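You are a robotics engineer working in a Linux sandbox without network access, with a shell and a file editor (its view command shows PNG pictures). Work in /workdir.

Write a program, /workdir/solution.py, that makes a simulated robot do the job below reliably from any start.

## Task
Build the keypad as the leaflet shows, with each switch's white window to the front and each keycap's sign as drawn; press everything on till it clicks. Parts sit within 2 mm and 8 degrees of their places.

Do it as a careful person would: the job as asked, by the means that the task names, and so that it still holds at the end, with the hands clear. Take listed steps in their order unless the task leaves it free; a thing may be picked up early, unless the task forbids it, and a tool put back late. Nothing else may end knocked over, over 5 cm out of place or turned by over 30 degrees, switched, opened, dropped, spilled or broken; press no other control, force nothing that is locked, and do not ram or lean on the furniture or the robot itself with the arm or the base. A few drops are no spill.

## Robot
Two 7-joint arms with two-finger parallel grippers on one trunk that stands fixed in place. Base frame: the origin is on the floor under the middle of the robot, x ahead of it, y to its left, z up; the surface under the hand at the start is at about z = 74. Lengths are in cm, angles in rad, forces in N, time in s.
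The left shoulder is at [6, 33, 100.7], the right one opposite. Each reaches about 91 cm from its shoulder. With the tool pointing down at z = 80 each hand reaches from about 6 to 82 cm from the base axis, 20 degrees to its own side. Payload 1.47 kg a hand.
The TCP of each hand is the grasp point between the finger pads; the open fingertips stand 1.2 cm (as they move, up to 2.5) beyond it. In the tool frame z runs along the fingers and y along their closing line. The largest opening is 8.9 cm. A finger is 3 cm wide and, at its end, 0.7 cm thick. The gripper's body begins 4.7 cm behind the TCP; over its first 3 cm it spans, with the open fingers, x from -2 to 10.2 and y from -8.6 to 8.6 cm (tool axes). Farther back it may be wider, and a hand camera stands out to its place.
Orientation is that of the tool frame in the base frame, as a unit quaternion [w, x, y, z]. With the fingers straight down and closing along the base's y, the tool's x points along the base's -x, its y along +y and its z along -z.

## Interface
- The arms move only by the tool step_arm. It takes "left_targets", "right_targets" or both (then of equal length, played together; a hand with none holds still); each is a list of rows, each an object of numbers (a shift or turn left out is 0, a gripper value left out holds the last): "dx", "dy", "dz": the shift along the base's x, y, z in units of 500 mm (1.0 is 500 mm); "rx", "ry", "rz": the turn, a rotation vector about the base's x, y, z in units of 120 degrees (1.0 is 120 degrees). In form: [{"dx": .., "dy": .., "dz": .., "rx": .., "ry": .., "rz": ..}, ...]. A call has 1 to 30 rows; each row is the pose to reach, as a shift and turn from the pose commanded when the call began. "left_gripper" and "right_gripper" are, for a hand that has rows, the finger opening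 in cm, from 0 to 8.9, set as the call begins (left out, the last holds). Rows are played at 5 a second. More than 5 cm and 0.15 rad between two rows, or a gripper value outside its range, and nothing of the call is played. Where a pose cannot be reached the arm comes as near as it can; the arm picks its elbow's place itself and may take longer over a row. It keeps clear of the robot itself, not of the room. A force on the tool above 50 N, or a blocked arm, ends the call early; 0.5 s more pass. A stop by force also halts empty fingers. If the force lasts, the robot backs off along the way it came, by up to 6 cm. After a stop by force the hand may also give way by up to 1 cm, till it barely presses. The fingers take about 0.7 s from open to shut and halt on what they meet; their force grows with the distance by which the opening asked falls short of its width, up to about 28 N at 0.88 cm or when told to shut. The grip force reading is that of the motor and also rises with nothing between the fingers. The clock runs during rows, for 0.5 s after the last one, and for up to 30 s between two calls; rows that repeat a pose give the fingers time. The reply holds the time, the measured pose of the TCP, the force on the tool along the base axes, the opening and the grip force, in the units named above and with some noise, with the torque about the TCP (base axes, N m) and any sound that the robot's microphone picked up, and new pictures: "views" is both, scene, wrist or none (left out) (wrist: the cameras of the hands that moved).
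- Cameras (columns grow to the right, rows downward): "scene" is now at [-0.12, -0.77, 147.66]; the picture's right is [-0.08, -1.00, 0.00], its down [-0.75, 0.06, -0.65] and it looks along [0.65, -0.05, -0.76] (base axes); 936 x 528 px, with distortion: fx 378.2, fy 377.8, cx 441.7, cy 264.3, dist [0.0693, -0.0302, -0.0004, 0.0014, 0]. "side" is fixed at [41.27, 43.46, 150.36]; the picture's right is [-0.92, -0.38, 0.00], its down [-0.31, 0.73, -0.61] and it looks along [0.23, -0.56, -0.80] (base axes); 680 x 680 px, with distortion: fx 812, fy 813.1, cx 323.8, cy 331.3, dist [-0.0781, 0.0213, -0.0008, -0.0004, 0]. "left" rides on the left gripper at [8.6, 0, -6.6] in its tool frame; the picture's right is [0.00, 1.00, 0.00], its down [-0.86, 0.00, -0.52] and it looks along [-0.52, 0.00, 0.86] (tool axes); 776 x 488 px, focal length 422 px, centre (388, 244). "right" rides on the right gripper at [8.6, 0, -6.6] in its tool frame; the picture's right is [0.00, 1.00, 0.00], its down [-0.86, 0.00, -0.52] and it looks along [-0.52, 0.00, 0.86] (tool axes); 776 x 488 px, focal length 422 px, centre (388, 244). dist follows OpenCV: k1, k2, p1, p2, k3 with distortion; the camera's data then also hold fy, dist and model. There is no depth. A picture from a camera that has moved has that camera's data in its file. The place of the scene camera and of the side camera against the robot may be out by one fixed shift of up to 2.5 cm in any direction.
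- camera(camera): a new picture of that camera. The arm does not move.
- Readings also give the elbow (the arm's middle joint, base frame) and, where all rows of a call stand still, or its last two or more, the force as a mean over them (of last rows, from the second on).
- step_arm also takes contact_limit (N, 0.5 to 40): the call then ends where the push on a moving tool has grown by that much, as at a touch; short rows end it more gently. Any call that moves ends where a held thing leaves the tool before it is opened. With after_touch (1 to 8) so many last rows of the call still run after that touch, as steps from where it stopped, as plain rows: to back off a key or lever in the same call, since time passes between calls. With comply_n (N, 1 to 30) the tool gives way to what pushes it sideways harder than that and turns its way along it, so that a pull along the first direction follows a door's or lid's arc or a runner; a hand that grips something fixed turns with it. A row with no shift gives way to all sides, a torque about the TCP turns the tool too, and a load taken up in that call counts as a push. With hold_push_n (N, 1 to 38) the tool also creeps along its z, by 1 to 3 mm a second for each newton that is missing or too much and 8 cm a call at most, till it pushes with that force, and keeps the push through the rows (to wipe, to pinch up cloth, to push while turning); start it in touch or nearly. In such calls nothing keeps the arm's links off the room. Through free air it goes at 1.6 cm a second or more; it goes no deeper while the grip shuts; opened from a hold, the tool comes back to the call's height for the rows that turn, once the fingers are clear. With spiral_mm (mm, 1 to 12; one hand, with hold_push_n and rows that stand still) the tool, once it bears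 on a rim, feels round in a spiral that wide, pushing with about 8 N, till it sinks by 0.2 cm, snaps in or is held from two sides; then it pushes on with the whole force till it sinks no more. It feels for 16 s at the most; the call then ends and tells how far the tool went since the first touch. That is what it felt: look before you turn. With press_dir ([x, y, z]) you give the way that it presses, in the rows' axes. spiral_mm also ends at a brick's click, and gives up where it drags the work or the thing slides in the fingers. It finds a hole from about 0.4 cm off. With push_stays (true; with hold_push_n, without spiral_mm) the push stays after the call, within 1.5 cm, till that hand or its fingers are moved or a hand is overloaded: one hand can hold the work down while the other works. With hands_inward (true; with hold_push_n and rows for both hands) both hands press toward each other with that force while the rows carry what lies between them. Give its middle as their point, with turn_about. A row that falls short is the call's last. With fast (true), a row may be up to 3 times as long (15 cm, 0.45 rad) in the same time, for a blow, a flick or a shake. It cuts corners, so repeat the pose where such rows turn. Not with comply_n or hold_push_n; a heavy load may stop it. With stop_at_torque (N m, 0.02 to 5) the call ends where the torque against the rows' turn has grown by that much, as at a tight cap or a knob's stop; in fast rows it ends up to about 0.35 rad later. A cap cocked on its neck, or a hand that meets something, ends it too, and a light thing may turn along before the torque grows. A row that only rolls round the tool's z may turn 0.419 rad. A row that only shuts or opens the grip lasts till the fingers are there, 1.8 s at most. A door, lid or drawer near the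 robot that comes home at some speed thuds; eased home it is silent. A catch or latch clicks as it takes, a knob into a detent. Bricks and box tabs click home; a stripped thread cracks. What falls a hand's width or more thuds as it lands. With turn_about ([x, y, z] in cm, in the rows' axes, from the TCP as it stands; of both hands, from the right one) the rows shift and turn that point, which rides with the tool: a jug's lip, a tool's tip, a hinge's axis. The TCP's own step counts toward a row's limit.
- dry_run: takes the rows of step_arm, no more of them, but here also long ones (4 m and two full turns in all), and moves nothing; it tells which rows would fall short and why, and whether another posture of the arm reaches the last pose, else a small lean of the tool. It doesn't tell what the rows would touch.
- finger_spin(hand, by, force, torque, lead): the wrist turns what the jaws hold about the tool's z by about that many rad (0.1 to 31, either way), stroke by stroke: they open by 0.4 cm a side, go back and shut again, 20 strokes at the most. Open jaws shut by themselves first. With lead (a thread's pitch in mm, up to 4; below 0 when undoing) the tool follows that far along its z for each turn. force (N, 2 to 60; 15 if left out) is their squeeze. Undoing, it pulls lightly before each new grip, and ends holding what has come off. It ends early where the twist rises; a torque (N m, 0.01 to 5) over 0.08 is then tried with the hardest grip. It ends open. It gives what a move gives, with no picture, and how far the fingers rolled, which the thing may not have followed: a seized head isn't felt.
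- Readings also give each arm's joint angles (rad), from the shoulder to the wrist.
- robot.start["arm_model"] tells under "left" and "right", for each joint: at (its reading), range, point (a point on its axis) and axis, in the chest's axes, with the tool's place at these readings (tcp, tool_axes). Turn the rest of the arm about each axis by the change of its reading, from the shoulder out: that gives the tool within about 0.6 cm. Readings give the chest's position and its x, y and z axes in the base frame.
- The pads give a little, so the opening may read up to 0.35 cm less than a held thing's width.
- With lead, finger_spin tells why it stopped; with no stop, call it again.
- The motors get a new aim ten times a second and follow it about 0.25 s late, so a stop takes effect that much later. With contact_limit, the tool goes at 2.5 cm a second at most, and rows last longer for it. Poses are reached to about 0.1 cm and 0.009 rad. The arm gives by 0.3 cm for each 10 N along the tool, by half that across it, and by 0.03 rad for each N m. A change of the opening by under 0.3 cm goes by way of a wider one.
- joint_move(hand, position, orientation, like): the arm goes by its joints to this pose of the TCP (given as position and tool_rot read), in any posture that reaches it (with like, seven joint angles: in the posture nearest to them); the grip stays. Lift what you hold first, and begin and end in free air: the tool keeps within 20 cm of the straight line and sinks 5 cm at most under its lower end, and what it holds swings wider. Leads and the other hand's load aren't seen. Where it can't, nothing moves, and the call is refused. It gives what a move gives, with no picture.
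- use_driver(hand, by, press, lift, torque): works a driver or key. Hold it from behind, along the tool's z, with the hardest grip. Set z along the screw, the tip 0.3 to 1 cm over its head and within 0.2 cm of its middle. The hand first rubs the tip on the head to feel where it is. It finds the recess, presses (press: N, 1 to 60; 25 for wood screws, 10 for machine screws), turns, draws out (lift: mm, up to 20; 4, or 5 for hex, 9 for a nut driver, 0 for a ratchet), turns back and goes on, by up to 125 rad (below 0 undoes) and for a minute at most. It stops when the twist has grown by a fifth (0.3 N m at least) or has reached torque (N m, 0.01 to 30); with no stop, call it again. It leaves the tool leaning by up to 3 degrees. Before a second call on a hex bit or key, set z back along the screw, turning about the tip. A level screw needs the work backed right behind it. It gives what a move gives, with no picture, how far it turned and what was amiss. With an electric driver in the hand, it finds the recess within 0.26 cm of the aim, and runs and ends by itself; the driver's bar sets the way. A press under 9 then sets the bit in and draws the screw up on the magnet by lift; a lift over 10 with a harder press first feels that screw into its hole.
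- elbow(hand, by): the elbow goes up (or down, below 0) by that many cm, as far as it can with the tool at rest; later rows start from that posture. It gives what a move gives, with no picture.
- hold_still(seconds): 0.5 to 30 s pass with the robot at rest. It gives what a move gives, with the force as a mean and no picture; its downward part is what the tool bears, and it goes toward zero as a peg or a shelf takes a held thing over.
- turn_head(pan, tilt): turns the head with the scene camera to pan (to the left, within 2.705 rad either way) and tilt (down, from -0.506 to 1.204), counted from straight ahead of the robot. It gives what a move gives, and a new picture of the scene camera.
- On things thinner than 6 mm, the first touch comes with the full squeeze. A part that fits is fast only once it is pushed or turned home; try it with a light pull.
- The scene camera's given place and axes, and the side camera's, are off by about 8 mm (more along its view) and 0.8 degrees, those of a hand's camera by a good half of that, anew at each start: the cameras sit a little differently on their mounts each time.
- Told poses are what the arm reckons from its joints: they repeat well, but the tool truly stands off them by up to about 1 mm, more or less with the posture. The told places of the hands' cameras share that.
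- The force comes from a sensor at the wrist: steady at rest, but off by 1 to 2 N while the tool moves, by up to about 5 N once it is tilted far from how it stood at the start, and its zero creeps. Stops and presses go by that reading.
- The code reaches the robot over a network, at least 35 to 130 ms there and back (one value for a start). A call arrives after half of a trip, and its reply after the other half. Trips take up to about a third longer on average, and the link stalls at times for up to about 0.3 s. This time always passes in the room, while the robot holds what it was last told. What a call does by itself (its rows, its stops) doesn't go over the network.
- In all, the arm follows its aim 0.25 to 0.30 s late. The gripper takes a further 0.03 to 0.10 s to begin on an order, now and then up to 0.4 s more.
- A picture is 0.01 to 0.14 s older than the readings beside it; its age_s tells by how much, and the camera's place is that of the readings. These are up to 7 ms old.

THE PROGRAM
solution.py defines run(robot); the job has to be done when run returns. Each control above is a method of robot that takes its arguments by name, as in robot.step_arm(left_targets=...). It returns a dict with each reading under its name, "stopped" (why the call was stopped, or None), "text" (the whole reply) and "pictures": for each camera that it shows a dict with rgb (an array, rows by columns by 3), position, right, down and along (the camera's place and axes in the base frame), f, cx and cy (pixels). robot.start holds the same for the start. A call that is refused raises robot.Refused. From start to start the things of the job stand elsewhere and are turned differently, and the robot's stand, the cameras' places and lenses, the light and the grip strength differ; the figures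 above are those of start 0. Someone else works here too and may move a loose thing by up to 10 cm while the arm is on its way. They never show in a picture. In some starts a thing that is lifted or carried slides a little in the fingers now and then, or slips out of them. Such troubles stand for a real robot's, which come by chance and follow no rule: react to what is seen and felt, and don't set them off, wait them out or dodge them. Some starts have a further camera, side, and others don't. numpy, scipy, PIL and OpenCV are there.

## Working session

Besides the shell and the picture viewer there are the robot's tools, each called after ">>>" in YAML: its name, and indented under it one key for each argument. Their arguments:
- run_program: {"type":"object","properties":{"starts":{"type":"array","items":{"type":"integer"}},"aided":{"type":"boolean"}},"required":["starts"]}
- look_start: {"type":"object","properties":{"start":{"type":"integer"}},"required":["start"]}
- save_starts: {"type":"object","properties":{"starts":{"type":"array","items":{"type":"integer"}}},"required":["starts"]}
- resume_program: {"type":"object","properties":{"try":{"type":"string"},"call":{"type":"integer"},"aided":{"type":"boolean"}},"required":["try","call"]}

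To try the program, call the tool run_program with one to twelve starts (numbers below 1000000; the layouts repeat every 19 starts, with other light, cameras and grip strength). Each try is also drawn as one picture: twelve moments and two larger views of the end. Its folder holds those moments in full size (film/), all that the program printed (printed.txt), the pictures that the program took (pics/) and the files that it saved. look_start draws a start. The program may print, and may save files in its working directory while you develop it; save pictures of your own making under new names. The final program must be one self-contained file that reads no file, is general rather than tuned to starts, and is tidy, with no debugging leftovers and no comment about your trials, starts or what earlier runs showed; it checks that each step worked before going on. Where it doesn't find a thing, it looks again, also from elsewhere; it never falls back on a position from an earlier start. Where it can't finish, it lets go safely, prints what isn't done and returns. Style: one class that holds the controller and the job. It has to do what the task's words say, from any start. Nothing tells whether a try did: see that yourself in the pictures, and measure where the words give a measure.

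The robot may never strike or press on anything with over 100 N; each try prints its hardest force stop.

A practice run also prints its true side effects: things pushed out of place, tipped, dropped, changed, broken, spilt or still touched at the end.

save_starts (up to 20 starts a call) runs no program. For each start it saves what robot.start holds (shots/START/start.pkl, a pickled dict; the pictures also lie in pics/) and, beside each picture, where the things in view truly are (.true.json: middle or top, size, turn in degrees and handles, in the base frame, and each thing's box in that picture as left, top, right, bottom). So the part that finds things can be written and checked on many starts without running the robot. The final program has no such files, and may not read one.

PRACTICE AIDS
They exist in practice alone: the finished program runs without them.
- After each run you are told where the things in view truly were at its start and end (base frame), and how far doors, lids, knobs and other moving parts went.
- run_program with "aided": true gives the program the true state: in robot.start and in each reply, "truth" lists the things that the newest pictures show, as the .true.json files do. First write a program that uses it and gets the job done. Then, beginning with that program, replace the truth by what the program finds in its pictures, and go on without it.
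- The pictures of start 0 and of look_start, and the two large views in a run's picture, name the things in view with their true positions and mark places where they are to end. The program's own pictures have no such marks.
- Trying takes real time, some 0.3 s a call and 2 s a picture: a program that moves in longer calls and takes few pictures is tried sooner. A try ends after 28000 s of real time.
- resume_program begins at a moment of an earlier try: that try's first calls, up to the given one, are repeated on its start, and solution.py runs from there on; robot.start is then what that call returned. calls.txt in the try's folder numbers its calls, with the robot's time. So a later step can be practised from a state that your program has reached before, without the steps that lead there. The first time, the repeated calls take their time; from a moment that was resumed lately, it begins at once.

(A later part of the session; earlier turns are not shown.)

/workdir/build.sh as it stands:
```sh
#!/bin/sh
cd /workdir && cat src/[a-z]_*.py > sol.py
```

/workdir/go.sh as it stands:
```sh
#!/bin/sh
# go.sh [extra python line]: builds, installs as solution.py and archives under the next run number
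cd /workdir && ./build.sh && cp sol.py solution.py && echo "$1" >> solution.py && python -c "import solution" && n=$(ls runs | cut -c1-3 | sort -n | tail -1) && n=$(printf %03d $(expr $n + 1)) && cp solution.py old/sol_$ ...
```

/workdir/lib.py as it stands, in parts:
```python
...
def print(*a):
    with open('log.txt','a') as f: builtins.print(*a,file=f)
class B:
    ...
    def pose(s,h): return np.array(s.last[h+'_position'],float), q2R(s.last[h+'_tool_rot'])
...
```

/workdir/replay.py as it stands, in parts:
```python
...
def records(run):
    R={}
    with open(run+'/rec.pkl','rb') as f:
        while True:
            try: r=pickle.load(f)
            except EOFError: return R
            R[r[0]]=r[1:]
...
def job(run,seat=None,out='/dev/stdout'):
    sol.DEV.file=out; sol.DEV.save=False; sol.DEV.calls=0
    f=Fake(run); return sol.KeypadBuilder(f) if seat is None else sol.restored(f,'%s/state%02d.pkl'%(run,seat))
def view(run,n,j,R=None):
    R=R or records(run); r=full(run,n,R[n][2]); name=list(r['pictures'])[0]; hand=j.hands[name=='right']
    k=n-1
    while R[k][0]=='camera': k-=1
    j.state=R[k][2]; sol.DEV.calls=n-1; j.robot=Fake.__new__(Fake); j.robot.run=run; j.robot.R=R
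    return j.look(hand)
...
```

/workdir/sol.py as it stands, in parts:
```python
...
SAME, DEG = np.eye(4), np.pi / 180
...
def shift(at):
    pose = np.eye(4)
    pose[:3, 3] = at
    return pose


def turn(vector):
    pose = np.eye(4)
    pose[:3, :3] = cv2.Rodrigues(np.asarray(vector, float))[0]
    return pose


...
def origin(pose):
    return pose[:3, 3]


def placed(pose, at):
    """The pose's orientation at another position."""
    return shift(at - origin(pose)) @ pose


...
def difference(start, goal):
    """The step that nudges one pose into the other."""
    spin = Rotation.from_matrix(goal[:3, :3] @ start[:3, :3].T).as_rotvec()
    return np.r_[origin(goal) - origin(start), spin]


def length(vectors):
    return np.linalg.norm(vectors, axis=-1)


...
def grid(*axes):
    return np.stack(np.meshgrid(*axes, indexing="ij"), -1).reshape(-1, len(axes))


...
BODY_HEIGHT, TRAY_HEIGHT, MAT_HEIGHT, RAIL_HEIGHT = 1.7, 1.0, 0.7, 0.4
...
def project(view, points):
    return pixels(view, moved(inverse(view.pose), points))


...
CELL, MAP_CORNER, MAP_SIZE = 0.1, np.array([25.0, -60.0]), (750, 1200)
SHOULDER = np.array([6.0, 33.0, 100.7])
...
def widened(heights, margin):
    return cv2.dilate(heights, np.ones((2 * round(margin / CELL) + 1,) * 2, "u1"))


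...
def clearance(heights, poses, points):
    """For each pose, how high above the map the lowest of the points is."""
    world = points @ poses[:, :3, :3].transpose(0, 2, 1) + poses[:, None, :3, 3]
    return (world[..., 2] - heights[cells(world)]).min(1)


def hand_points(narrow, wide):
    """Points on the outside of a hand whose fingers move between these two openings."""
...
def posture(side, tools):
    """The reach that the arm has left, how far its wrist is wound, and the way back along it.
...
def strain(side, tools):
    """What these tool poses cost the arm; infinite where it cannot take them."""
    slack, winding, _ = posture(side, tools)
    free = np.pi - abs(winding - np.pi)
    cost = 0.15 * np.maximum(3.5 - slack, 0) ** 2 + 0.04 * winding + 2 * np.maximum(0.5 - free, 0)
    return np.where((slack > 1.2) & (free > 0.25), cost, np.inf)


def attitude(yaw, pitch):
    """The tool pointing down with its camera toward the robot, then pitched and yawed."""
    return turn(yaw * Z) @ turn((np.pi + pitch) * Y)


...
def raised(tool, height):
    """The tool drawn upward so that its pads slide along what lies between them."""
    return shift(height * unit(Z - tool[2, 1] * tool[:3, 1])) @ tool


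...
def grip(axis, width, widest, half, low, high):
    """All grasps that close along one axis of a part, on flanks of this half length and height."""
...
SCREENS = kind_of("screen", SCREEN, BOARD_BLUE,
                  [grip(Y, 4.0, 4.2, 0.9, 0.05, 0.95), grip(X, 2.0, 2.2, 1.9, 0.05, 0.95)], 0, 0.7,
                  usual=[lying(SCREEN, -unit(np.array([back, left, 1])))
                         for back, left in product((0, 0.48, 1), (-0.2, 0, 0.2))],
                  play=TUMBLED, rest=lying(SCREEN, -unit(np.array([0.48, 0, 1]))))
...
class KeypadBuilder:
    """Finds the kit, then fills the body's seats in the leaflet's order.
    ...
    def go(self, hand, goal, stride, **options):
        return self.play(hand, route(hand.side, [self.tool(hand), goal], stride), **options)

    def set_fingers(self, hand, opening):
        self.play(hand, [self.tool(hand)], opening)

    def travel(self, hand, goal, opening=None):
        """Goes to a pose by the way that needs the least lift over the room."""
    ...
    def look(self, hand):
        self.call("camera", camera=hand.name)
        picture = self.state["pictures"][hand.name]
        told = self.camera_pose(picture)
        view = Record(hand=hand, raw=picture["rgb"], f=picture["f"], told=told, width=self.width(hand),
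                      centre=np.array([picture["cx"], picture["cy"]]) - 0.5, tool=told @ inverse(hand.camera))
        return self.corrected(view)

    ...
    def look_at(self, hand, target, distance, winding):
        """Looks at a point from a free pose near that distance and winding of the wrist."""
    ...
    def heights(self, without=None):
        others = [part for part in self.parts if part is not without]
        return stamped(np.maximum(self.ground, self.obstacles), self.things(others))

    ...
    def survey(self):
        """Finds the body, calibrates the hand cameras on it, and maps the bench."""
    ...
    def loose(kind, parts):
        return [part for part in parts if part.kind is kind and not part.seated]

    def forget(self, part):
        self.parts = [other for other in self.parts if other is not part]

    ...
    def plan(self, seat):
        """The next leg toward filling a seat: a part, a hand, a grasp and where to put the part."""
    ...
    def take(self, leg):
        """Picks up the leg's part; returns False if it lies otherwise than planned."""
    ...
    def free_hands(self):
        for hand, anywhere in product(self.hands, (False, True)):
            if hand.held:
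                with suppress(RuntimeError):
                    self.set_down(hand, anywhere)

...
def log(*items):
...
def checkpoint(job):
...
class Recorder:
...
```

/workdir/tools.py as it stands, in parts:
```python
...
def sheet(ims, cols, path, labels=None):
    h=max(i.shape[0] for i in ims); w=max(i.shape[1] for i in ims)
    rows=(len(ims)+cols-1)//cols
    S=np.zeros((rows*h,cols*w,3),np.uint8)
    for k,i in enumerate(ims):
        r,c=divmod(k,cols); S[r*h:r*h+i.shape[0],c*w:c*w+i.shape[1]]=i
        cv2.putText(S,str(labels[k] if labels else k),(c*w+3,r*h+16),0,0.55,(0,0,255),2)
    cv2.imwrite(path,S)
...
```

View /workdir/v/a.png

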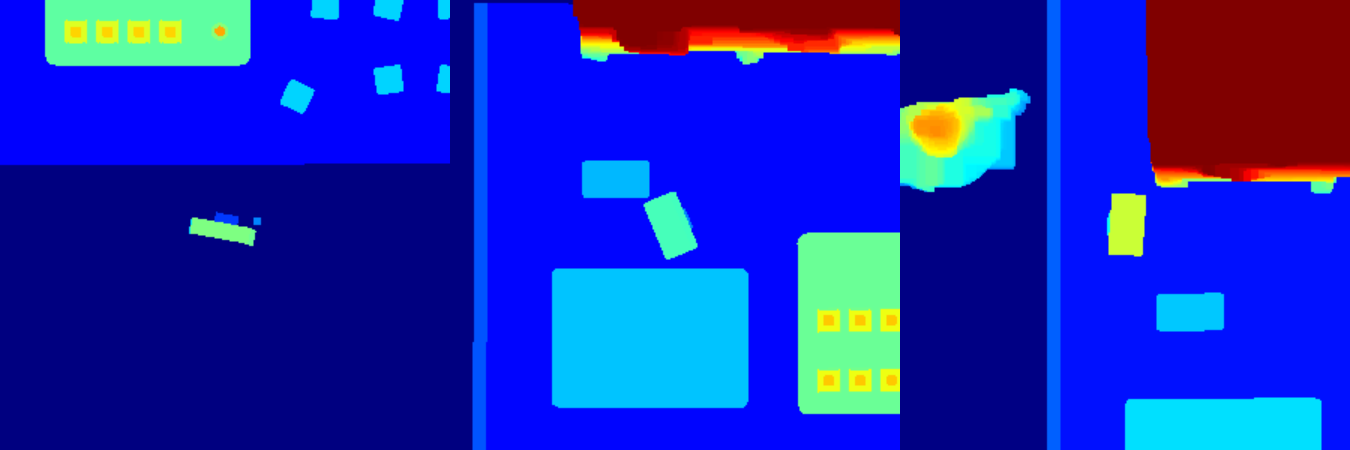

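```bash
cd /workdir; cat > t_scr4.py <<'E'
from replay import *; from sol import *; import sol
np.set_printoptions(suppress=True,precision=2,linewidth=200)
old=sol.first_leg
def spy(own,sources,goals,stops):
    if stops:
        for tag,L in (('src',sources),('goal',goals),('stop',stops)):
            for p in L:
                f=np.isfinite(p.costs)
                link=[int((f&np.isfinite(o.costs)).sum()) for o in sources+goals]
                if f.any() or tag!='stop': print(tag,origin(p.pose),p.pose[2,:3],'n',f.sum(1),'links',link)
    return old(own,sources,goals,stops)
sol.first_leg=spy
for s in (3,16,5):
    run='runs/011_start%d'%s; print('=====',s)
    j=job(run,8)
    try: j.plan(j.seats[8])
    except RuntimeError as e: print(s,e)
print(len(SCREENS.others),[p[2,:3].round(2) for p in SCREENS.others])
E
python t_scr4.py
```

```text
===== 3
src [ 43.08 -13.06  75.13] [-0.98  0.21  0.06] n [452 475] links [927, 0]
goal [63.85 -6.36 76.39] [0. 0. 1.] n [609 861] links [0, 1470]
stop [50.8   0.6  75.66] [ 0.  0. -1.] n [349 349] links [0, 0]
stop [50.8   0.6  75.66] [ 0.  0. -1.] n [162 159] links [0, 0]
stop [50.8   0.6  75.66] [ 0.  0. -1.] n [349 349] links [0, 0]
stop [50.8   0.6  75.66] [ 0.  0. -1.] n [162 159] links [0, 0]
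stop [50.87  0.6  75.12] [0.46 0.   0.89] n [1681 1681] links [0, 590]
stop [50.8   0.67 75.12] [0.46 0.   0.89] n [660 629] links [0, 224]
stop [50.73  0.6  75.12] [0.46 0.   0.89] n [1644 1636] links [0, 408]
stop [50.8   0.53 75.12] [0.46 0.   0.89] n [518 487] links [0, 288]
stop [50.65  0.6  75.66] [-1.  0.  0.] n [1219 1219] links [733, 0]
stop [50.8   0.45 75.66] [-1.  0.  0.] n [610 596] links [530, 0]
stop [50.95  0.6  75.66] [-1.  0.  0.] n [1378 1378] links [904, 0]
stop [50.8   0.75 75.66] [-1.  0.  0.] n [507 469] links [401, 0]
stop [50.95  0.6  75.66] [1. 0. 0.] n [1378 1378] links [0, 0]
stop [50.8   0.75 75.66] [1. 0. 0.] n [507 469] links [0, 0]
stop [50.65  0.6  75.66] [1. 0. 0.] n [1219 1219] links [0, 0]
stop [50.8   0.45 75.66] [1. 0. 0.] n [610 596] links [0, 0]
stop [50.8   0.45 76.66] [ 0. -1.  0.] n [4396 4396] links [0, 0]
stop [50.95  0.6  76.66] [ 0. -1.  0.] n [4212 4198] links [0, 0]
stop [50.8   0.75 76.66] [ 0. -1.  0.] n [4267 4267] links [0, 0]
stop [50.65  0.6  76.66] [ 0. -1.  0.] n [3924 3924] links [0, 0]
stop [50.8   0.75 76.66] [0. 1. 0.] n [4267 4267] links [0, 0]
stop [50.65  0.6  76.66] [0. 1. 0.] n [3924 3924] links [0, 0]
stop [50.8   0.45 76.66] [0. 1. 0.] n [4396 4396] links [0, 0]
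stop [50.95  0.6  76.66] [0. 1. 0.] n [4212 4198] links [0, 0]
3 no hand can take the screen to its seat
===== 16
src [76.29 12.25 74.95] [ 0.43 -0.    0.9 ] n [0 0] links [0, 0]
goal [73.79 -1.2  76.46] [0. 0. 1.] n [ 89 129] links [0, 218]
stop [60.4   5.1  75.67] [ 0.  0. -1.] n [350 310] links [0, 0]
stop [60.4   5.1  75.67] [ 0.  0. -1.] n [211 204] links [0, 0]
stop [60.4   5.1  75.67] [ 0.  0. -1.] n [350 310] links [0, 0]
stop [60.4   5.1  75.67] [ 0.  0. -1.] n [211 204] links [0, 0]
stop [60.47  5.1  75.14] [0.46 0.   0.89] n [1716 1544] links [0, 88]
stop [60.4   5.17 75.14] [0.46 0.   0.89] n [843 744] links [0, 6]
stop [60.33  5.1  75.14] [0.46 0.   0.89] n [1463 1061] links [0, 0]
stop [60.4   5.03 75.14] [0.46 0.   0.89] n [683 469] links [0, 31]
stop [60.25  5.1  75.67] [-1.  0.  0.] n [1201  945] links [0, 0]
stop [60.4   4.95 75.67] [-1.  0.  0.] n [867 673] links [0, 0]
stop [60.55  5.1  75.67] [-1.  0.  0.] n [1229 1023] links [0, 0]
stop [60.4   5.25 75.67] [-1.  0.  0.] n [418 362] links [0, 0]
stop [60.55  5.1  75.67] [1. 0. 0.] n [1229 1023] links [0, 0]
stop [60.4   5.25 75.67] [1. 0. 0.] n [418 362] links [0, 0]
stop [60.25  5.1  75.67] [1. 0. 0.] n [1201  945] links [0, 0]
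stop [60.4   4.95 75.67] [1. 0. 0.] n [867 673] links [0, 0]
stop [60.4   4.95 76.67] [ 0. -1.  0.] n [4177 3353] links [0, 0]
stop [60.55  5.1  76.67] [ 0. -1.  0.] n [3589 3009] links [0, 0]
stop [60.4   5.25 76.67] [ 0. -1.  0.] n [4161 3495] links [0, 0]
stop [60.25  5.1  76.67] [ 0. -1.  0.] n [3471 2753] links [0, 0]
stop [60.4   5.25 76.67] [0. 1. 0.] n [4161 3495] links [0, 0]
stop [60.25  5.1  76.67] [0. 1. 0.] n [3471 2753] links [0, 0]
stop [60.4   4.95 76.67] [0. 1. 0.] n [4177 3353] links [0, 0]
stop [60.55  5.1  76.67] [0. 1. 0.] n [3589 3009] links [0, 0]
16 no hand can take the screen to its seat
===== 5
src [74.97 10.42 75.54] [0.43 0.04 0.9 ] n [0 0] links [0, 0]
goal [ 63.73 -11.19  76.48] [0. 0. 1.] n [267 871] links [0, 1138]
stop [50.8  -4.2  75.72] [ 0.  0. -1.] n [343 346] links [0, 0]
stop [50.8  -4.2  75.72] [ 0.  0. -1.] n [258 262] links [0, 0]
stop [50.8  -4.2  75.72] [ 0.  0. -1.] n [343 346] links [0, 0]
stop [50.8  -4.2  75.72] [ 0.  0. -1.] n [258 262] links [0, 0]
stop [50.87 -4.2  75.18] [0.46 0.   0.89] n [1641 1646] links [0, 490]
stop [50.8  -4.13 75.18] [0.46 0.   0.89] n [1136 1194] links [0, 173]
stop [50.73 -4.2  75.18] [0.46 0.   0.89] n [1548 1639] links [0, 303]
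stop [50.8  -4.27 75.18] [0.46 0.   0.89] n [1043 1102] links [0, 434]
stop [50.65 -4.2  75.72] [-1.  0.  0.] n [1164 1196] links [0, 0]
stop [50.8  -4.35 75.72] [-1.  0.  0.] n [1087 1205] links [0, 0]
stop [50.95 -4.2  75.72] [-1.  0.  0.] n [1374 1440] links [0, 0]
stop [50.8  -4.05 75.72] [-1.  0.  0.] n [737 806] links [0, 0]
stop [50.95 -4.2  75.72] [1. 0. 0.] n [1374 1440] links [0, 0]
stop [50.8  -4.05 75.72] [1. 0. 0.] n [737 806] links [0, 0]
stop [50.65 -4.2  75.72] [1. 0. 0.] n [1164 1196] links [0, 0]
stop [50.8  -4.35 75.72] [1. 0. 0.] n [1087 1205] links [0, 0]
stop [50.8  -4.35 76.72] [ 0. -1.  0.] n [4118 4589] links [0, 0]
stop [50.95 -4.2  76.72] [ 0. -1.  0.] n [4170 4384] links [0, 0]
stop [50.8  -4.05 76.72] [ 0. -1.  0.] n [3999 4495] links [0, 0]
stop [50.65 -4.2  76.72] [ 0. -1.  0.] n [3860 3977] links [0, 0]
stop [50.8  -4.05 76.72] [0. 1. 0.] n [3999 4495] links [0, 0]
stop [50.65 -4.2  76.72] [0. 1. 0.] n [3860 3977] links [0, 0]
stop [50.8  -4.35 76.72] [0. 1. 0.] n [4118 4589] links [0, 0]
stop [50.95 -4.2  76.72] [0. 1. 0.] n [4170 4384] links [0, 0]
5 no hand can take the screen to its seat
6 [array([ 0.,  0., -1.]), array([0.46, 0.  , 0.89]), array([-1.,  0.,  0.]), array([1., 0., 0.]), array([ 0., -1.,  0.]), array([0., 1., 0.])]
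```

```bash
cd /workdir; python - <<'E'
import glob,json
for k in range(19):
    T={}
    for f in glob.glob('shots/%d/pics/*.true.json'%k):
        d=json.load(open(f)); d=d if isinstance(d,list) else d.get('things',d)
        for t in d: T[t['name']]=t
    s=[t for n,t in T.items() if 'screen' in n]
    sw=[t['centre'] for n,t in T.items() if 'switch' in n]
    import numpy as np
    print(k,[{a:b for a,b in t.items() if a not in('box','name')} for t in s],np.mean(sw,0).round(1) if sw else None)
E
ls runs/008_start22 runs/011_start3 | head -40
```

```text
0 [{'centre': [57.3, 19.5, 75.7], 'size': [4.0, 2.0, 1.7], 'yaw': -52.0, 'tilt': 33, 'foot_top_z': [74.1, 77.3]}] [60.7  3.9 75.8]
1 [{'centre': [70.4, 6.8, 75.3], 'size': [4.0, 2.0, 1.7], 'yaw': 104.0, 'tilt': 26, 'foot_top_z': [74.1, 76.5]}] [55.7 13.9 75.8]
2 [{'centre': [55.1, 23.5, 75.5], 'size': [4.0, 2.0, 1.7], 'yaw': 25.0, 'tilt': 40, 'foot_top_z': [74.2, 76.8]}] [55.7  8.9 75.8]
3 [{'centre': [43.0, -12.9, 75.0], 'size': [4.0, 2.0, 1.7], 'yaw': -101.0, 'tilt': 90, 'foot_top_z': [74.0, 76.0]}] [55.7  3.9 75.8]
4 [{'centre': [50.5, 12.6, 75.3], 'size': [4.0, 2.0, 1.7], 'yaw': 25.0, 'tilt': 26, 'foot_top_z': [74.1, 76.5]}] [55.7  8.9 75.8]
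5 [{'centre': [75.4, 10.3, 75.3], 'size': [4.0, 2.0, 1.7], 'yaw': -4.0, 'tilt': 26, 'foot_top_z': [74.1, 76.5]}] [55.7 -1.1 75.8]
6 [{'centre': [54.8, 6.3, 75.3], 'size': [4.0, 2.0, 1.7], 'yaw': -178.0, 'tilt': 26, 'foot_top_z': [74.1, 76.5]}] [60.7 13.9 75.8]
7 [{'centre': [52.8, 19.9, 75.3], 'size': [4.0, 2.0, 1.7], 'yaw': 84.0, 'tilt': 26, 'foot_top_z': [74.1, 76.5]}] [55.7  8.9 75.8]
8 [{'centre': [68.4, -13.5, 75.3], 'size': [4.0, 2.0, 1.7], 'yaw': 87.0, 'tilt': 26, 'foot_top_z': [74.1, 76.5]}] [55.7  8.9 75.8]
9 [{'centre': [73.1, -17.0, 75.3], 'size': [4.0, 2.0, 1.7], 'yaw': 19.0, 'tilt': 26, 'foot_top_z': [74.1, 76.5]}] [60.7  8.9 75.8]
10 [{'centre': [67.9, 26.3, 75.0], 'size': [4.0, 2.0, 1.7], 'yaw': -61.0, 'tilt': 22, 'foot_top_z': [73.4, 76.6]}] [60.7  8.9 75.8]
11 [{'centre': [74.8, 19.4, 75.6], 'size': [4.0, 2.0, 1.7], 'yaw': -34.0, 'tilt': 34, 'foot_top_z': [74.1, 77.2]}] [65.7  3.9 75.8]
12 [{'centre': [63.9, 28.4, 75.4], 'size': [4.0, 2.0, 1.7], 'yaw': 143.0, 'tilt': 11, 'foot_top_z': [74.4, 76.5]}] [65.7 13.9 75.8]
13 [{'centre': [73.6, 4.4, 75.3], 'size': [4.0, 2.0, 1.7], 'yaw': 19.0, 'tilt': 26, 'foot_top_z': [74.1, 76.5]}] [55.7  8.9 75.8]
14 [{'centre': [45.6, -3.1, 74.8], 'size': [4.0, 2.0, 1.7], 'yaw': -13.0, 'tilt': 19, 'foot_top_z': [73.3, 76.2]}] [55.7  8.9 75.8]
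15 [{'centre': [48.1, 16.9, 75.3], 'size': [4.0, 2.0, 1.7], 'yaw': 65.0, 'tilt': 26, 'foot_top_z': [74.1, 76.5]}] [55.7  8.9 75.8]
16 [{'centre': [76.1, 12.2, 75.3], 'size': [4.0, 2.0, 1.7], 'yaw': -157.0, 'tilt': 26, 'foot_top_z': [74.1, 76.5]}] [65.7  8.9 75.8]
17 [{'centre': [66.9, 11.8, 75.3], 'size': [4.0, 2.0, 1.7], 'yaw': -81.0, 'tilt': 26, 'foot_top_z': [74.1, 76.5]}] [55.7  8.9 75.8]
18 [{'centre': [70.4, -1.8, 75.3], 'size': [4.0, 2.0, 1.7], 'yaw': -110.0, 'tilt': 26, 'foot_top_z': [74.1, 76.5]}] [55.7 -1.1 75.8]
runs/008_start22:
calls.txt
film
film.png
log.txt
pics
printed.txt
shots.pkl
solution.py

runs/011_start3:
calls.txt
film
film.png
log.txt
pics
printed.txt
rec.pkl
solution.py
state00.pkl
state01.pkl
state02.pkl
state03.pkl
state04.pkl
state05.pkl
state06.pkl
state07.pkl
state08.pkl
state09.pkl
state10.pkl
state11.pkl
state12.pkl
state13.pkl
state14.pkl
state15.pkl
state16.pkl
state17.pkl
state18.pkl
```

```bash
cd /workdir; cat > t_route.py <<'E'
from replay import *; from sol import *; import sol,time,sys
np.set_printoptions(suppress=True,precision=2,linewidth=200)
sol.log=lambda *a:None
run='runs/011_start14'
for seat in (3,8,12,17):
    j=job(run,seat); sol.log=lambda *a:None
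    kind=j.seats[seat].kind
    for p in j.loose(kind,j.parts)[1:]: j.forget(p)
    part=j.loose(kind,j.parts)[0]
    for P in kind.others:
      out=[]
      for yaw in (0,1.2,2.9,4.4):
        part.pose=shift([52,14 if seat>8 else 16,74.7])@turn(yaw*Z)@P
        legs=[];t=time.time()
        try:
            for k in range(4):
                leg=j.plan(j.seats[seat]); T=part.pose@leg.grasp; U=leg.end.pose@leg.grasp
                i=np.argmin(abs(leg.grip.tools-leg.grasp).sum((1,2)))
                legs.append('%d>%d(%.2f)'%(np.arccos(-T[2,2])/DEG,np.arccos(-U[2,2])/DEG,np.exp(-leg.grip.costs[i]/1.2))); part.pose=leg.end.pose
                if leg.end.base is j.body: break
        except RuntimeError as e: legs.append('FAIL')
        out.append(' '.join(legs))
      print(kind.name,P[2,:3],' | '.join(out),'%.1fs'%(time.time()-t),flush=True)
E
python t_route.py
```

```text
switch [ 0.   -0.97 -0.23] FAIL | FAIL | FAIL | FAIL 11.1s
switch [ 0.    0.97 -0.23] FAIL | FAIL | FAIL | FAIL 10.7s
switch [-0.98  0.   -0.19] FAIL | FAIL | FAIL | FAIL 11.5s
switch [ 0.99  0.   -0.13] FAIL | FAIL | FAIL | FAIL 10.4s
switch [0.96 0.   0.27] FAIL | FAIL | FAIL | FAIL 8.8s
switch [-0.96  0.    0.27] FAIL | FAIL | FAIL | FAIL 8.3s
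switch [0.   0.96 0.27] FAIL | FAIL | FAIL | FAIL 10.3s
switch [ 0.   -0.96  0.27] FAIL | FAIL | FAIL | FAIL 11.4s
switch [ 0.   -0.67 -0.74] FAIL | FAIL | FAIL | FAIL 7.8s
switch [ 0.    0.67 -0.74] FAIL | FAIL | FAIL | FAIL 8.0s
switch [-0.65  0.   -0.76] FAIL | FAIL | FAIL | FAIL 9.7s
switch [ 0.61  0.   -0.79] FAIL | FAIL | FAIL | FAIL 8.9s
switch [-0.59  0.    0.81] 36>0(0.50) 0>0(0.49) | FAIL | 36>0(0.50) 0>0(0.49) | 36>0(0.51) 0>0(0.49) 7.8s
switch [ 0.   -0.59  0.81] FAIL | 36>0(0.61) | 36>0(0.49) | 31>4(0.40) 0.3s
switch [0.   0.59 0.81] FAIL | 31>4(0.36) 0>0(0.49) | FAIL | 21>14(0.38) 0.4s
switch [0.59 0.   0.81] 36>0(0.50) 0>0(0.49) | 31>4(0.41) 0>0(0.49) | 36>0(0.62) 0>0(0.49) | FAIL 8.1s
Still running in the background as job /tmp/bash_jobs.1000/2b5186bba22d (pid 4802).
```

```bash
cd /workdir; kill -- -$(cat /tmp/bash_jobs.1000/2b5186bba22d/pid) 2>/dev/null; cat /tmp/bash_jobs.1000/2b5186bba22d/stdout | tail -12; nproc; free -g | head -2; cat > x_drop.py <<'E'


def run(robot):
    robot=Recorder(robot); j=KeypadBuilder(robot); j.survey(); checkpoint(j)
    rng=np.random.default_rng(int(abs(robot.start['left_position'][0])*100))
    dropped=[]
    for seat,lean in [(0,0)]*4+[(0,72)]+[(9,0),(10,72),(11,72),(12,60),(17,72),(17,0),(8,72)]:
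      try:
        for _ in range(3):
            j.parts=[p for p in j.parts]
            for p in dropped: p.seated=True
            leg=j.plan(j.seats[seat])
            if j.take(leg): break
        hand,part=leg.hand,leg.part
        mat=j.body.pose[2,3]-BODY_HEIGHT
        uneven=abs(j.heights(part)-mat)>0.05
        room=ndimage.distance_transform_edt(~uneven[::3,::3])*3*CELL
        spots=MAP_CORNER+grid(*map(np.arange,room.shape))*3*CELL
        reach=length(spots-SHOULDER[:2]*[1,hand.side])
        spot=spots[np.argmin(np.maximum(reach-64,0)-3*np.minimum(room.ravel(),3.2)+0.01*reach)]
        at=np.r_[spot,mat+3.5+rng.uniform(0,1.5)]
        if lean:
            tools=np.array([attitude(y*DEG,s*lean*DEG) for y in range(0,360,15) for s in (1,-1)])
        else:
            tools=np.array([turn(y*DEG*Z)@placed(j.tool(hand),0*X) for y in (0,15,-15,40,-40)])
        tools=np.array([shift(at-origin(t@hand.held.pose))@t for t in tools])
        cost=strain(hand.side,tools)+10*np.maximum(1.5-clearance(widened(j.heights(part),0.5),tools,hand_points(0,4)),0)+(0.3*abs(posture(hand.side,tools)[1]-np.pi) if lean else 0)
        tool=tools[np.argmin(cost)]
        log('drop',part.kind.name,lean,at,tool[:3,2],cost.min())
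        try: j.travel(hand,tool)
        except RuntimeError as e: log('TRAVEL',e,difference(tool,j.tool(hand)))
        log('joints',np.array(j.state[hand.name+'_joint angles']))
        if lean: j.look(hand)
        hand.held=None; j.set_fingers(hand,4.5)
        part.pose=shift([*spot,mat+0.3]); dropped.append(part)
        j.go(hand,raised(j.tool(hand),3),1.5)
        for w in (0.6,2.0):
            j.look_at(hand,np.r_[spot,mat+.7],18,w); log('LOOK',part.kind.name,spot)
        for t in j.state.get('truth',[]):
            if part.kind.name.split()[0] in t['name'] and length(np.array(t['centre'][:2])-spot)<4:
                log('truth',t['name'],np.array(t['centre']),t.get('yaw'),t.get('tilt'))
      except RuntimeError as e:
        log('TROUBLE',e)
        for hand in j.hands:
            if hand.held: j.free_hands()
E
./go.sh "$(cat x_drop.py)"
```

```text
switch [ 0.   -0.96  0.27] FAIL | FAIL | FAIL | FAIL 11.4s
switch [ 0.   -0.67 -0.74] FAIL | FAIL | FAIL | FAIL 7.8s
switch [ 0.    0.67 -0.74] FAIL | FAIL | FAIL | FAIL 8.0s
switch [-0.65  0.   -0.76] FAIL | FAIL | FAIL | FAIL 9.7s
switch [ 0.61  0.   -0.79] FAIL | FAIL | FAIL | FAIL 8.9s
switch [-0.59  0.    0.81] 36>0(0.50) 0>0(0.49) | FAIL | 36>0(0.50) 0>0(0.49) | 36>0(0.51) 0>0(0.49) 7.8s
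switch [ 0.   -0.59  0.81] FAIL | 36>0(0.61) | 36>0(0.49) | 31>4(0.40) 0.3s
switch [0.   0.59 0.81] FAIL | 31>4(0.36) 0>0(0.49) | FAIL | 21>14(0.38) 0.4s
switch [0.59 0.   0.81] 36>0(0.50) 0>0(0.49) | 31>4(0.41) 0>0(0.49) | 36>0(0.62) 0>0(0.49) | FAIL 8.1s
switch [ 0.  0. -1.] FAIL | FAIL | FAIL | FAIL 8.2s
switch [-0.37 -0.37 -0.85] FAIL | FAIL | FAIL | FAIL 7.2s
switch [-0.37  0.37 -0.85] FAIL | FAIL | FAIL | FAIL 8.2s
2
               total        used        free      shared  buff/cache   available
Mem:               3           0           3           0           0           3
next run 012
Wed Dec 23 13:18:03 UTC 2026
```

>>> run_program:
  starts: [14,7,2,23]
  aided: true

```text
start 14: the program ran to its end; ended at 317 s after 192 calls; force stops 0; side effects: none; picture: runs/012_start14/film.png
truly, at the start (base frame, cm): key switch middle [61.7, 18.5, 75.8], turned -90.0 degrees; key switch middle [61.7, 15.3, 75.8], turned 0.0 degrees; key switch middle [61.7, 12.1, 75.8], turned -90.0 degrees; key switch middle [61.7, 8.9, 75.8], turned -90.0 degrees; key switch middle [55.7, 18.5, 75.8], turned -180.0 degrees; key switch middle [55.7, 15.3, 75.8], turned -90.0 degrees; key switch middle [55.7, 12.1, 75.8], turned 0.0 degrees; key switch middle [55.7, 8.9, 75.8], turned -90.0 degrees; blue screen middle [45.6, -3.1, 74.8], turned -13.0 degrees; blue keycap middle [57.7, -23.2, 75.2], turned -86.0 degrees; green keycap middle [52.7, -23.2, 75.2], turned -98.0 degrees; purple keycap middle [62.7, -19.0, 75.2], turned -10.0 degrees; red keycap middle [50.8, -13.9, 75.2], turned -175.0 degrees; white keycap middle [56.8, -14.5, 75.2], turned -38.0 degrees; yellow keycap middle [62.7, -14.8, 75.2], turned -174.0 degrees; orange keycap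 middle [52.7, -19.0, 75.2], turned -83.0 degrees
truly, at the end (base frame, cm): key switch middle [51.4, 12.5, 75.5], turned -130.0 degrees; key switch middle [50.3, 21.2, 75.6], turned -40.0 degrees; key switch middle [61.7, 12.1, 75.8], turned -90.0 degrees; key switch middle [61.7, 8.9, 75.8], turned -90.0 degrees; key switch middle [55.7, 18.5, 75.8], turned -180.0 degrees; key switch middle [48.6, 9.1, 75.5], turned -148.0 degrees; key switch middle [51.1, 16.6, 75.5], turned -40.0 degrees; key switch middle [51.6, -26.3, 75.5], turned -130.0 degrees; blue screen middle [46.8, 3.0, 75.4], turned 67.0 degrees; blue keycap middle [48.0, -13.2, 75.2], turned 18.0 degrees; green keycap middle [50.3, -23.7, 75.2], turned 16.0 degrees; purple keycap middle [48.2, -16.3, 75.2], turned -67.0 degrees; red keycap middle [50.1, 5.7, 75.2], turned -175.0 degrees; white keycap middle [56.8, -14.5, 75.2], turned -38.0 degrees; yellow keycap middle [62.7, -14.8, 75.2], turned -174.0 degrees; orange keycap middle [52.7, -19.0, 75.2], turned -83.0 degrees

start 7: the program ran to its end; ended at 337 s after 206 calls; force stops 0; side effects: none; picture: runs/012_start7/film.png
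truly, at the start (base frame, cm): key switch middle [61.7, 18.5, 75.8], turned -90.0 degrees; key switch middle [61.7, 15.3, 75.8], turned 0.0 degrees; key switch middle [61.7, 12.1, 75.8], turned -90.0 degrees; key switch middle [61.7, 8.9, 75.8], turned -90.0 degrees; key switch middle [55.7, 18.5, 75.8], turned -180.0 degrees; key switch middle [55.7, 15.3, 75.8], turned -90.0 degrees; key switch middle [55.7, 12.1, 75.8], turned 0.0 degrees; key switch middle [55.7, 8.9, 75.8], turned -90.0 degrees; blue screen middle [52.8, 19.9, 75.3], turned 84.0 degrees; blue keycap middle [57.7, -23.2, 75.2], turned -86.0 degrees; green keycap middle [52.7, -23.2, 75.2], turned -98.0 degrees; purple keycap middle [62.7, -19.0, 75.2], turned -10.0 degrees; red keycap middle [52.7, -14.8, 75.2], turned -80.0 degrees; white keycap middle [57.7, -14.8, 75.2], turned -95.0 degrees; yellow keycap middle [62.7, -14.8, 75.2], turned -174.0 degrees; orange keycap middle [52.7, -19.0, 75.2], turned -83.0 degrees
truly, at the end (base frame, cm): key switch middle [52.7, -0.2, 75.5], turned 124.0 degrees; key switch middle [49.1, 16.0, 75.5], turned 136.0 degrees; key switch middle [61.7, 12.1, 75.8], turned -90.0 degrees; key switch middle [61.7, 8.9, 75.8], turned -90.0 degrees; key switch middle [55.7, 18.5, 75.8], turned -180.0 degrees; key switch middle [50.3, 7.2, 75.6], turned -130.0 degrees; key switch middle [50.2, 11.0, 75.6], turned -40.0 degrees; key switch middle [49.1, -26.2, 75.5], turned -133.0 degrees; blue screen middle [47.8, 21.9, 75.5], turned 75.0 degrees; blue keycap middle [51.7, -28.0, 75.2], turned 15.0 degrees; green keycap middle [46.6, -24.0, 74.9], turned -5.0 degrees; purple keycap middle [45.7, -18.4, 74.5], turned 60.0 degrees; red keycap middle [50.4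, 2.5, 75.2], turned -125.0 degrees; white keycap middle [57.7, -14.8, 75.2], turned -95.0 degrees; yellow keycap middle [62.7, -14.8, 75.2], turned -174.0 degrees; orange keycap middle [52.7, -19.0, 75.2], turned -83.0 degrees

start 2: the program ran to its end; ended at 355 s after 210 calls; force stops 0; side effects: none; picture: runs/012_start2/film.png
truly, at the start (base frame, cm): key switch middle [61.7, 18.5, 75.8], turned -90.0 degrees; key switch middle [61.7, 15.3, 75.8], turned 0.0 degrees; key switch middle [61.7, 12.1, 75.8], turned -90.0 degrees; key switch middle [61.7, 8.9, 75.8], turned -90.0 degrees; key switch middle [55.7, 18.5, 75.8], turned -180.0 degrees; key switch middle [55.7, 15.3, 75.8], turned -90.0 degrees; key switch middle [55.7, 12.1, 75.8], turned 0.0 degrees; key switch middle [55.7, 8.9, 75.8], turned -90.0 degrees; blue screen middle [55.1, 23.5, 75.5], turned 25.0 degrees; blue keycap middle [58.9, -23.3, 75.2], turned 4.0 degrees; green keycap middle [52.7, -23.2, 75.2], turned -98.0 degrees; purple keycap middle [62.7, -19.0, 75.2], turned -10.0 degrees; red keycap middle [52.7, -14.8, 75.2], turned -80.0 degrees; white keycap middle [57.7, -14.8, 75.2], turned -95.0 degrees; yellow keycap middle [62.7, -14.8, 75.2], turned -174.0 degrees; orange keycap middle [52.7, -19.0, 75.2], turned -83.0 degrees
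truly, at the end (base frame, cm): key switch middle [61.7, 18.5, 75.8], turned -90.0 degrees; key switch middle [51.2, 20.4, 75.5], turned 134.0 degrees; key switch middle [61.7, 12.1, 75.8], turned -90.0 degrees; key switch middle [49.9, -11.3, 75.5], turned 119.0 degrees; key switch middle [55.7, 18.5, 75.8], turned -180.0 degrees; key switch middle [50.1, 13.8, 75.6], turned -135.0 degrees; key switch middle [50.3, 17.6, 75.6], turned -41.0 degrees; key switch middle [50.2, -27.4, 75.6], turned -133.0 degrees; blue screen middle [51.7, -13.9, 75.5], turned -57.0 degrees; blue keycap middle [51.2, -23.5, 75.2], turned 45.0 degrees; green keycap middle [47.6, -22.7, 75.2], turned -33.0 degrees; purple keycap middle [48.2, -16.8, 75.2], turned 122.0 degrees; red keycap middle [50.2, 10.0, 75.2], turned -83.0 degrees; white keycap middle [57.7, -14.8, 75.2], turned -95.0 degrees; yellow keycap middle [62.7, -14.8, 75.2], turned -174.0 degrees; orange keycap middle [52.7, -19.0, 75.2], turned -83.0 degrees

start 23: the program ran to its end; ended at 337 s after 204 calls; force stops 0; side effects: none; picture: runs/012_start23/film.png
truly, at the start (base frame, cm): key switch middle [61.7, 18.5, 75.8], turned -90.0 degrees; key switch middle [61.7, 15.3, 75.8], turned 0.0 degrees; key switch middle [61.7, 12.1, 75.8], turned -90.0 degrees; key switch middle [61.7, 8.9, 75.8], turned -90.0 degrees; key switch middle [55.7, 18.5, 75.8], turned -180.0 degrees; key switch middle [55.7, 15.3, 75.8], turned -90.0 degrees; key switch middle [55.7, 12.1, 75.8], turned 0.0 degrees; key switch middle [55.7, 8.9, 75.8], turned -90.0 degrees; blue screen middle [50.5, 12.6, 75.3], turned 25.0 degrees; blue keycap middle [57.7, -23.2, 75.2], turned -86.0 degrees; green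 keycap middle [52.7, -23.2, 75.2], turned -98.0 degrees; purple keycap middle [62.7, -19.0, 75.2], turned -10.0 degrees; red keycap middle [52.7, -14.8, 75.2], turned -80.0 degrees; white keycap middle [56.3, -13.1, 75.2], turned -121.0 degrees; yellow keycap middle [62.7, -14.8, 75.2], turned -174.0 degrees; orange keycap middle [52.7, -19.0, 75.2], turned -83.0 degrees
truly, at the end (base frame, cm): key switch middle [48.5, 16.1, 75.5], turned 49.0 degrees; key switch middle [50.2, 21.5, 75.6], turned -39.0 degrees; key switch middle [49.7, 3.8, 75.5], turned 152.0 degrees; key switch middle [61.7, 8.9, 75.8], turned -90.0 degrees; key switch middle [55.7, 18.5, 75.8], turned -180.0 degrees; key switch middle [55.7, 15.3, 75.8], turned -90.0 degrees; key switch middle [50.1, 7.4, 75.6], turned -40.0 degrees; key switch middle [49.9, -27.2, 75.5], turned -127.0 degrees; blue screen middle [50.2, 14.2, 75.7], turned 66.0 degrees; blue keycap middle [52.2, -27.4, 75.2], turned -1.0 degrees; green keycap middle [48.1, -25.4, 75.2], turned 56.0 degrees; purple keycap middle [48.0, -17.7, 75.2], turned 147.0 degrees; red keycap middle [50.0, -0.3, 75.2], turned -103.0 degrees; white keycap middle [56.3, -13.1, 75.2], turned -121.0 degrees; yellow keycap middle [62.7, -14.8, 75.2], turned -174.0 degrees; orange keycap middle [50.8, -13.2, 75.2], turned -97.0 degrees
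```

```bash
cd /workdir; for s in 14 7 2 23; do echo "== $s"; grep "drop\|truth\|TR\|joints" runs/012_start$s/log.txt | grep -v "^.*joints" | cut -c13-120 | awk '/drop/{printf "\n%s %s %s |", $2,$3,$4; next} {printf " %s", $0}' | sed 's/truth key switch//g; s/truth//g; s/  */ /g'; echo; done; grep -A1 " 72 " runs/012_start14/log.txt | cut -c1-150
```

```text
== 14

switch 0 [50.20 | [50.30 21.20 75.60] -40.00 0
switch 0 [50.20 | [50.30 21.20 75.60] -40.00 0 [51.10 16.60 75.50] -40.00 75
switch 0 [52.60 | [51.60 -26.30 75.50] -130.00 100
switch 0 [50.20 | [51.40 12.50 75.50] -130.00 100 [51.10 16.60 75.50] -40.00 75
switch 72 [50.20 | [51.40 12.50 75.50] -130.00 100 [48.60 9.10 75.50] -148.00 100
red keycap 0 | red keycap [50.10 5.70 75.20] -175.00 0
purple keycap 72 | purple keycap [48.20 -16.30 75.20] -67.00 180
green keycap 72 | green keycap [50.30 -23.70 75.20] 15.00 180
blue keycap 60 | blue keycap [48.00 -13.20 75.20] 18.00 180
knob 72 [56.20 | TROUBLE a finger met something beside the knob
screen 72 [50.20 | TROUBLE the left hand did not get where it was sent
== 7

switch 0 [50.20 | [49.10 16.00 75.50] 136.00 103
switch 0 [50.20 | [50.20 11.00 75.60] -40.00 0
switch 0 [50.20 | [49.10 -26.20 75.50] -133.00 100
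switch 0 [50.20 | [50.30 7.20 75.60] -130.00 0 [50.20 11.00 75.60] -40.00 0
switch 72 [50.20 | TRAVEL the part slipped out of the fingers [0.13 0.15 0.45 0.008 0.004 0.009] [50.30 7.20 75.60] -130.00 0
red keycap 0 | red keycap [50.40 2.50 75.20] -125.00 0
purple keycap 72 |
green keycap 72 | green keycap [46.60 -24.00 74.90] -5.00 141
blue keycap 60 | blue keycap [51.70 -28.00 75.20] 15.00 180
knob 72 [50.20 |
knob 0 [54.40 |
screen 72 [50.20 | blue screen [47.80 21.90 75.50] 75.00 180
== 2

switch 0 [50.20 | [51.20 20.40 75.50] 134.00 103
switch 0 [50.20 | [51.20 20.40 75.50] 134.00 103 [50.30 17.60 75.60] -41.00 0
switch 0 [50.20 | [50.20 -27.40 75.60] -133.00 0
switch 0 [50.20 | [50.10 13.80 75.60] -135.00 0 [50.30 17.60 75.60] -41.00 0
switch 72 [50.20 | [49.90 -11.30 75.50] 119.00 75
red keycap 0 | red keycap [50.20 10.00 75.20] -83.00 0
purple keycap 72 | purple keycap [48.20 -16.80 75.20] 122.00 180
green keycap 72 | green keycap [47.60 -22.70 75.20] -33.00 180
blue keycap 60 | blue keycap [51.20 -23.50 75.20] 45.00 180
knob 72 [50.20 |
knob 0 [56.80 |
screen 72 [53.80 | blue screen [51.70 -13.90 75.50] -57.00 180
== 23

switch 0 [50.20 | [50.20 21.50 75.60] -39.00 0
switch 0 [50.20 | [48.70 16.00 75.50] 48.00 139 [50.20 21.50 75.60] -39.00 0
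switch 0 [50.20 | [50.10 7.40 75.60] -40.00 0
switch 0 [50.50 | [50.40 -27.50 75.60] -132.00 0
switch 72 [50.20 | [49.70 3.80 75.50] 152.00 103 [50.10 7.40 75.60] -40.00 0
red keycap 0 | red keycap [50.00 -0.30 75.20] -103.00 0
purple keycap 72 | purple keycap [48.00 -17.70 75.20] 147.00 180
green keycap 72 | green keycap [48.10 -25.40 75.20] 56.00 180
blue keycap 60 | blue keycap [52.20 -27.40 75.20] -1.00 180
knob 72 [50.20 |
knob 0 [50.20 |
screen 72 [50.20 | blue screen [50.20 14.20 75.70] 66.00 90
  72  125.6    follow tray [0.02 -0.09 0.03 -0.001 0.000 -0.001] 0.89
  72  125.6    seen 0.85 [0.03 -0.09 0.03 -0.001 -0.001 -0.005]
  74  128.3       settle [0.11 0.01 0.06 0.002 -0.004 -0.004]
--
  90  149.0 drop switch 72 [50.20 9.60 78.22] [0.48 -0.82 -0.31] 0.39
  91  152.3 joints [0.24 0.41 -0.13 2.52 2.15 1.18 -2.92]
--
 118  192.4 drop purple keycap 72 [50.20 -15.30 78.53] [0.82 0.48 -0.31] 0.21
 119  196.1 joints [0.74 0.30 -0.43 2.77 2.90 1.19 -2.99]
--
 134  216.2 drop green keycap 72 [52.30 -23.10 79.44] [0.92 0.25 -0.31] 0.16
 135  220.1 joints [0.66 0.25 -0.45 2.80 3.06 1.15 -3.02]
--
 164  265.9 drop knob 72 [56.20 -25.50 78.25] [0.95 -0.00 -0.31] 0.23
 166  273.1 joints [0.35 0.92 -0.04 2.56 0.30 -1.56 0.13]
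--
 186  305.2 drop screen 72 [50.20 1.50 79.58] [0.82 -0.48 -0.31] 0.19
 187  308.9 joints [1.70 1.35 -0.96 2.55 0.19 -1.28 1.11]
```

```bash
cd /workdir; cat > t_drop.py <<'E'
from replay import *; from sol import *; from vdev import overlay,sheet
import re,pickle
CASES=[]
for s in (14,7,2,23):
    run='runs/012_start%d'%s; j=job(run,0); R=records(run)
    last=None
    for line in open(run+'/log.txt'):
        m=re.match(r' *(\d+) +[\d.]+ LOOK (.*) \[(.*)\]',line)
        if m:
            n=int(m[1]); name=m[2]; spot=np.array(m[3].split(),float); v=view(run,n,j,R)
            T=[t for t in R[n][2].get('truth',[]) if name.split()[0] in t['name'] and (name!='blue keycap' or 'cap' in t['name']) and length(np.array(t['centre'][:2])-spot)<5]
            t=min(T,key=lambda t:length(np.array(t['centre'][:2])-spot)) if T else None
            v.raw=v.rgb=None; v.hand=None
            CASES.append(Record(run=run,n=n,name=name,spot=spot,truth=t))
pickle.dump(CASES,open('drops.pkl','wb'))
E
python t_drop.py; cat > t_drop2.py <<'E'
from replay import *; from sol import *; from vdev import overlay,sheet
import pickle,sys,functools
CASES=pickle.load(open('drops.pkl','rb'))
@functools.cache
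def ctx(run): return job(run,0),records(run)
def crop(v,c,r=55,k=2):
    p=project(v,np.array(c)); im=cv2.getRectSubPix(v.rgb[:,:,::-1].astype('f4'),(2*r,2*r),tuple(p.tolist()))
    return cv2.rotate(cv2.resize((255*np.clip(im/255,0,1)**.65).astype('u1'),None,fx=k,fy=k,interpolation=cv2.INTER_CUBIC),cv2.ROTATE_180)
if __name__=='__main__':
    ims=[];lab=[]
    for c in CASES:
        if (sys.argv[1] in c.name) and (sys.argv[1]!='cap' or (c.truth and c.truth.get('tilt'))):
            j,R=ctx(c.run); v=view(c.run,c.n,j,R)
            ims.append(crop(v,c.truth['centre'] if c.truth else [*c.spot,75.4],*((40,2.25) if c.truth else (90,1)))); lab.append('%s/%d t%s'%(c.run[14:],c.n,c.truth and c.truth.get('tilt')))
    sheet(ims,8,'v/a.png',lab)
E
python t_drop2.py switch
```

```text
(no output)
```

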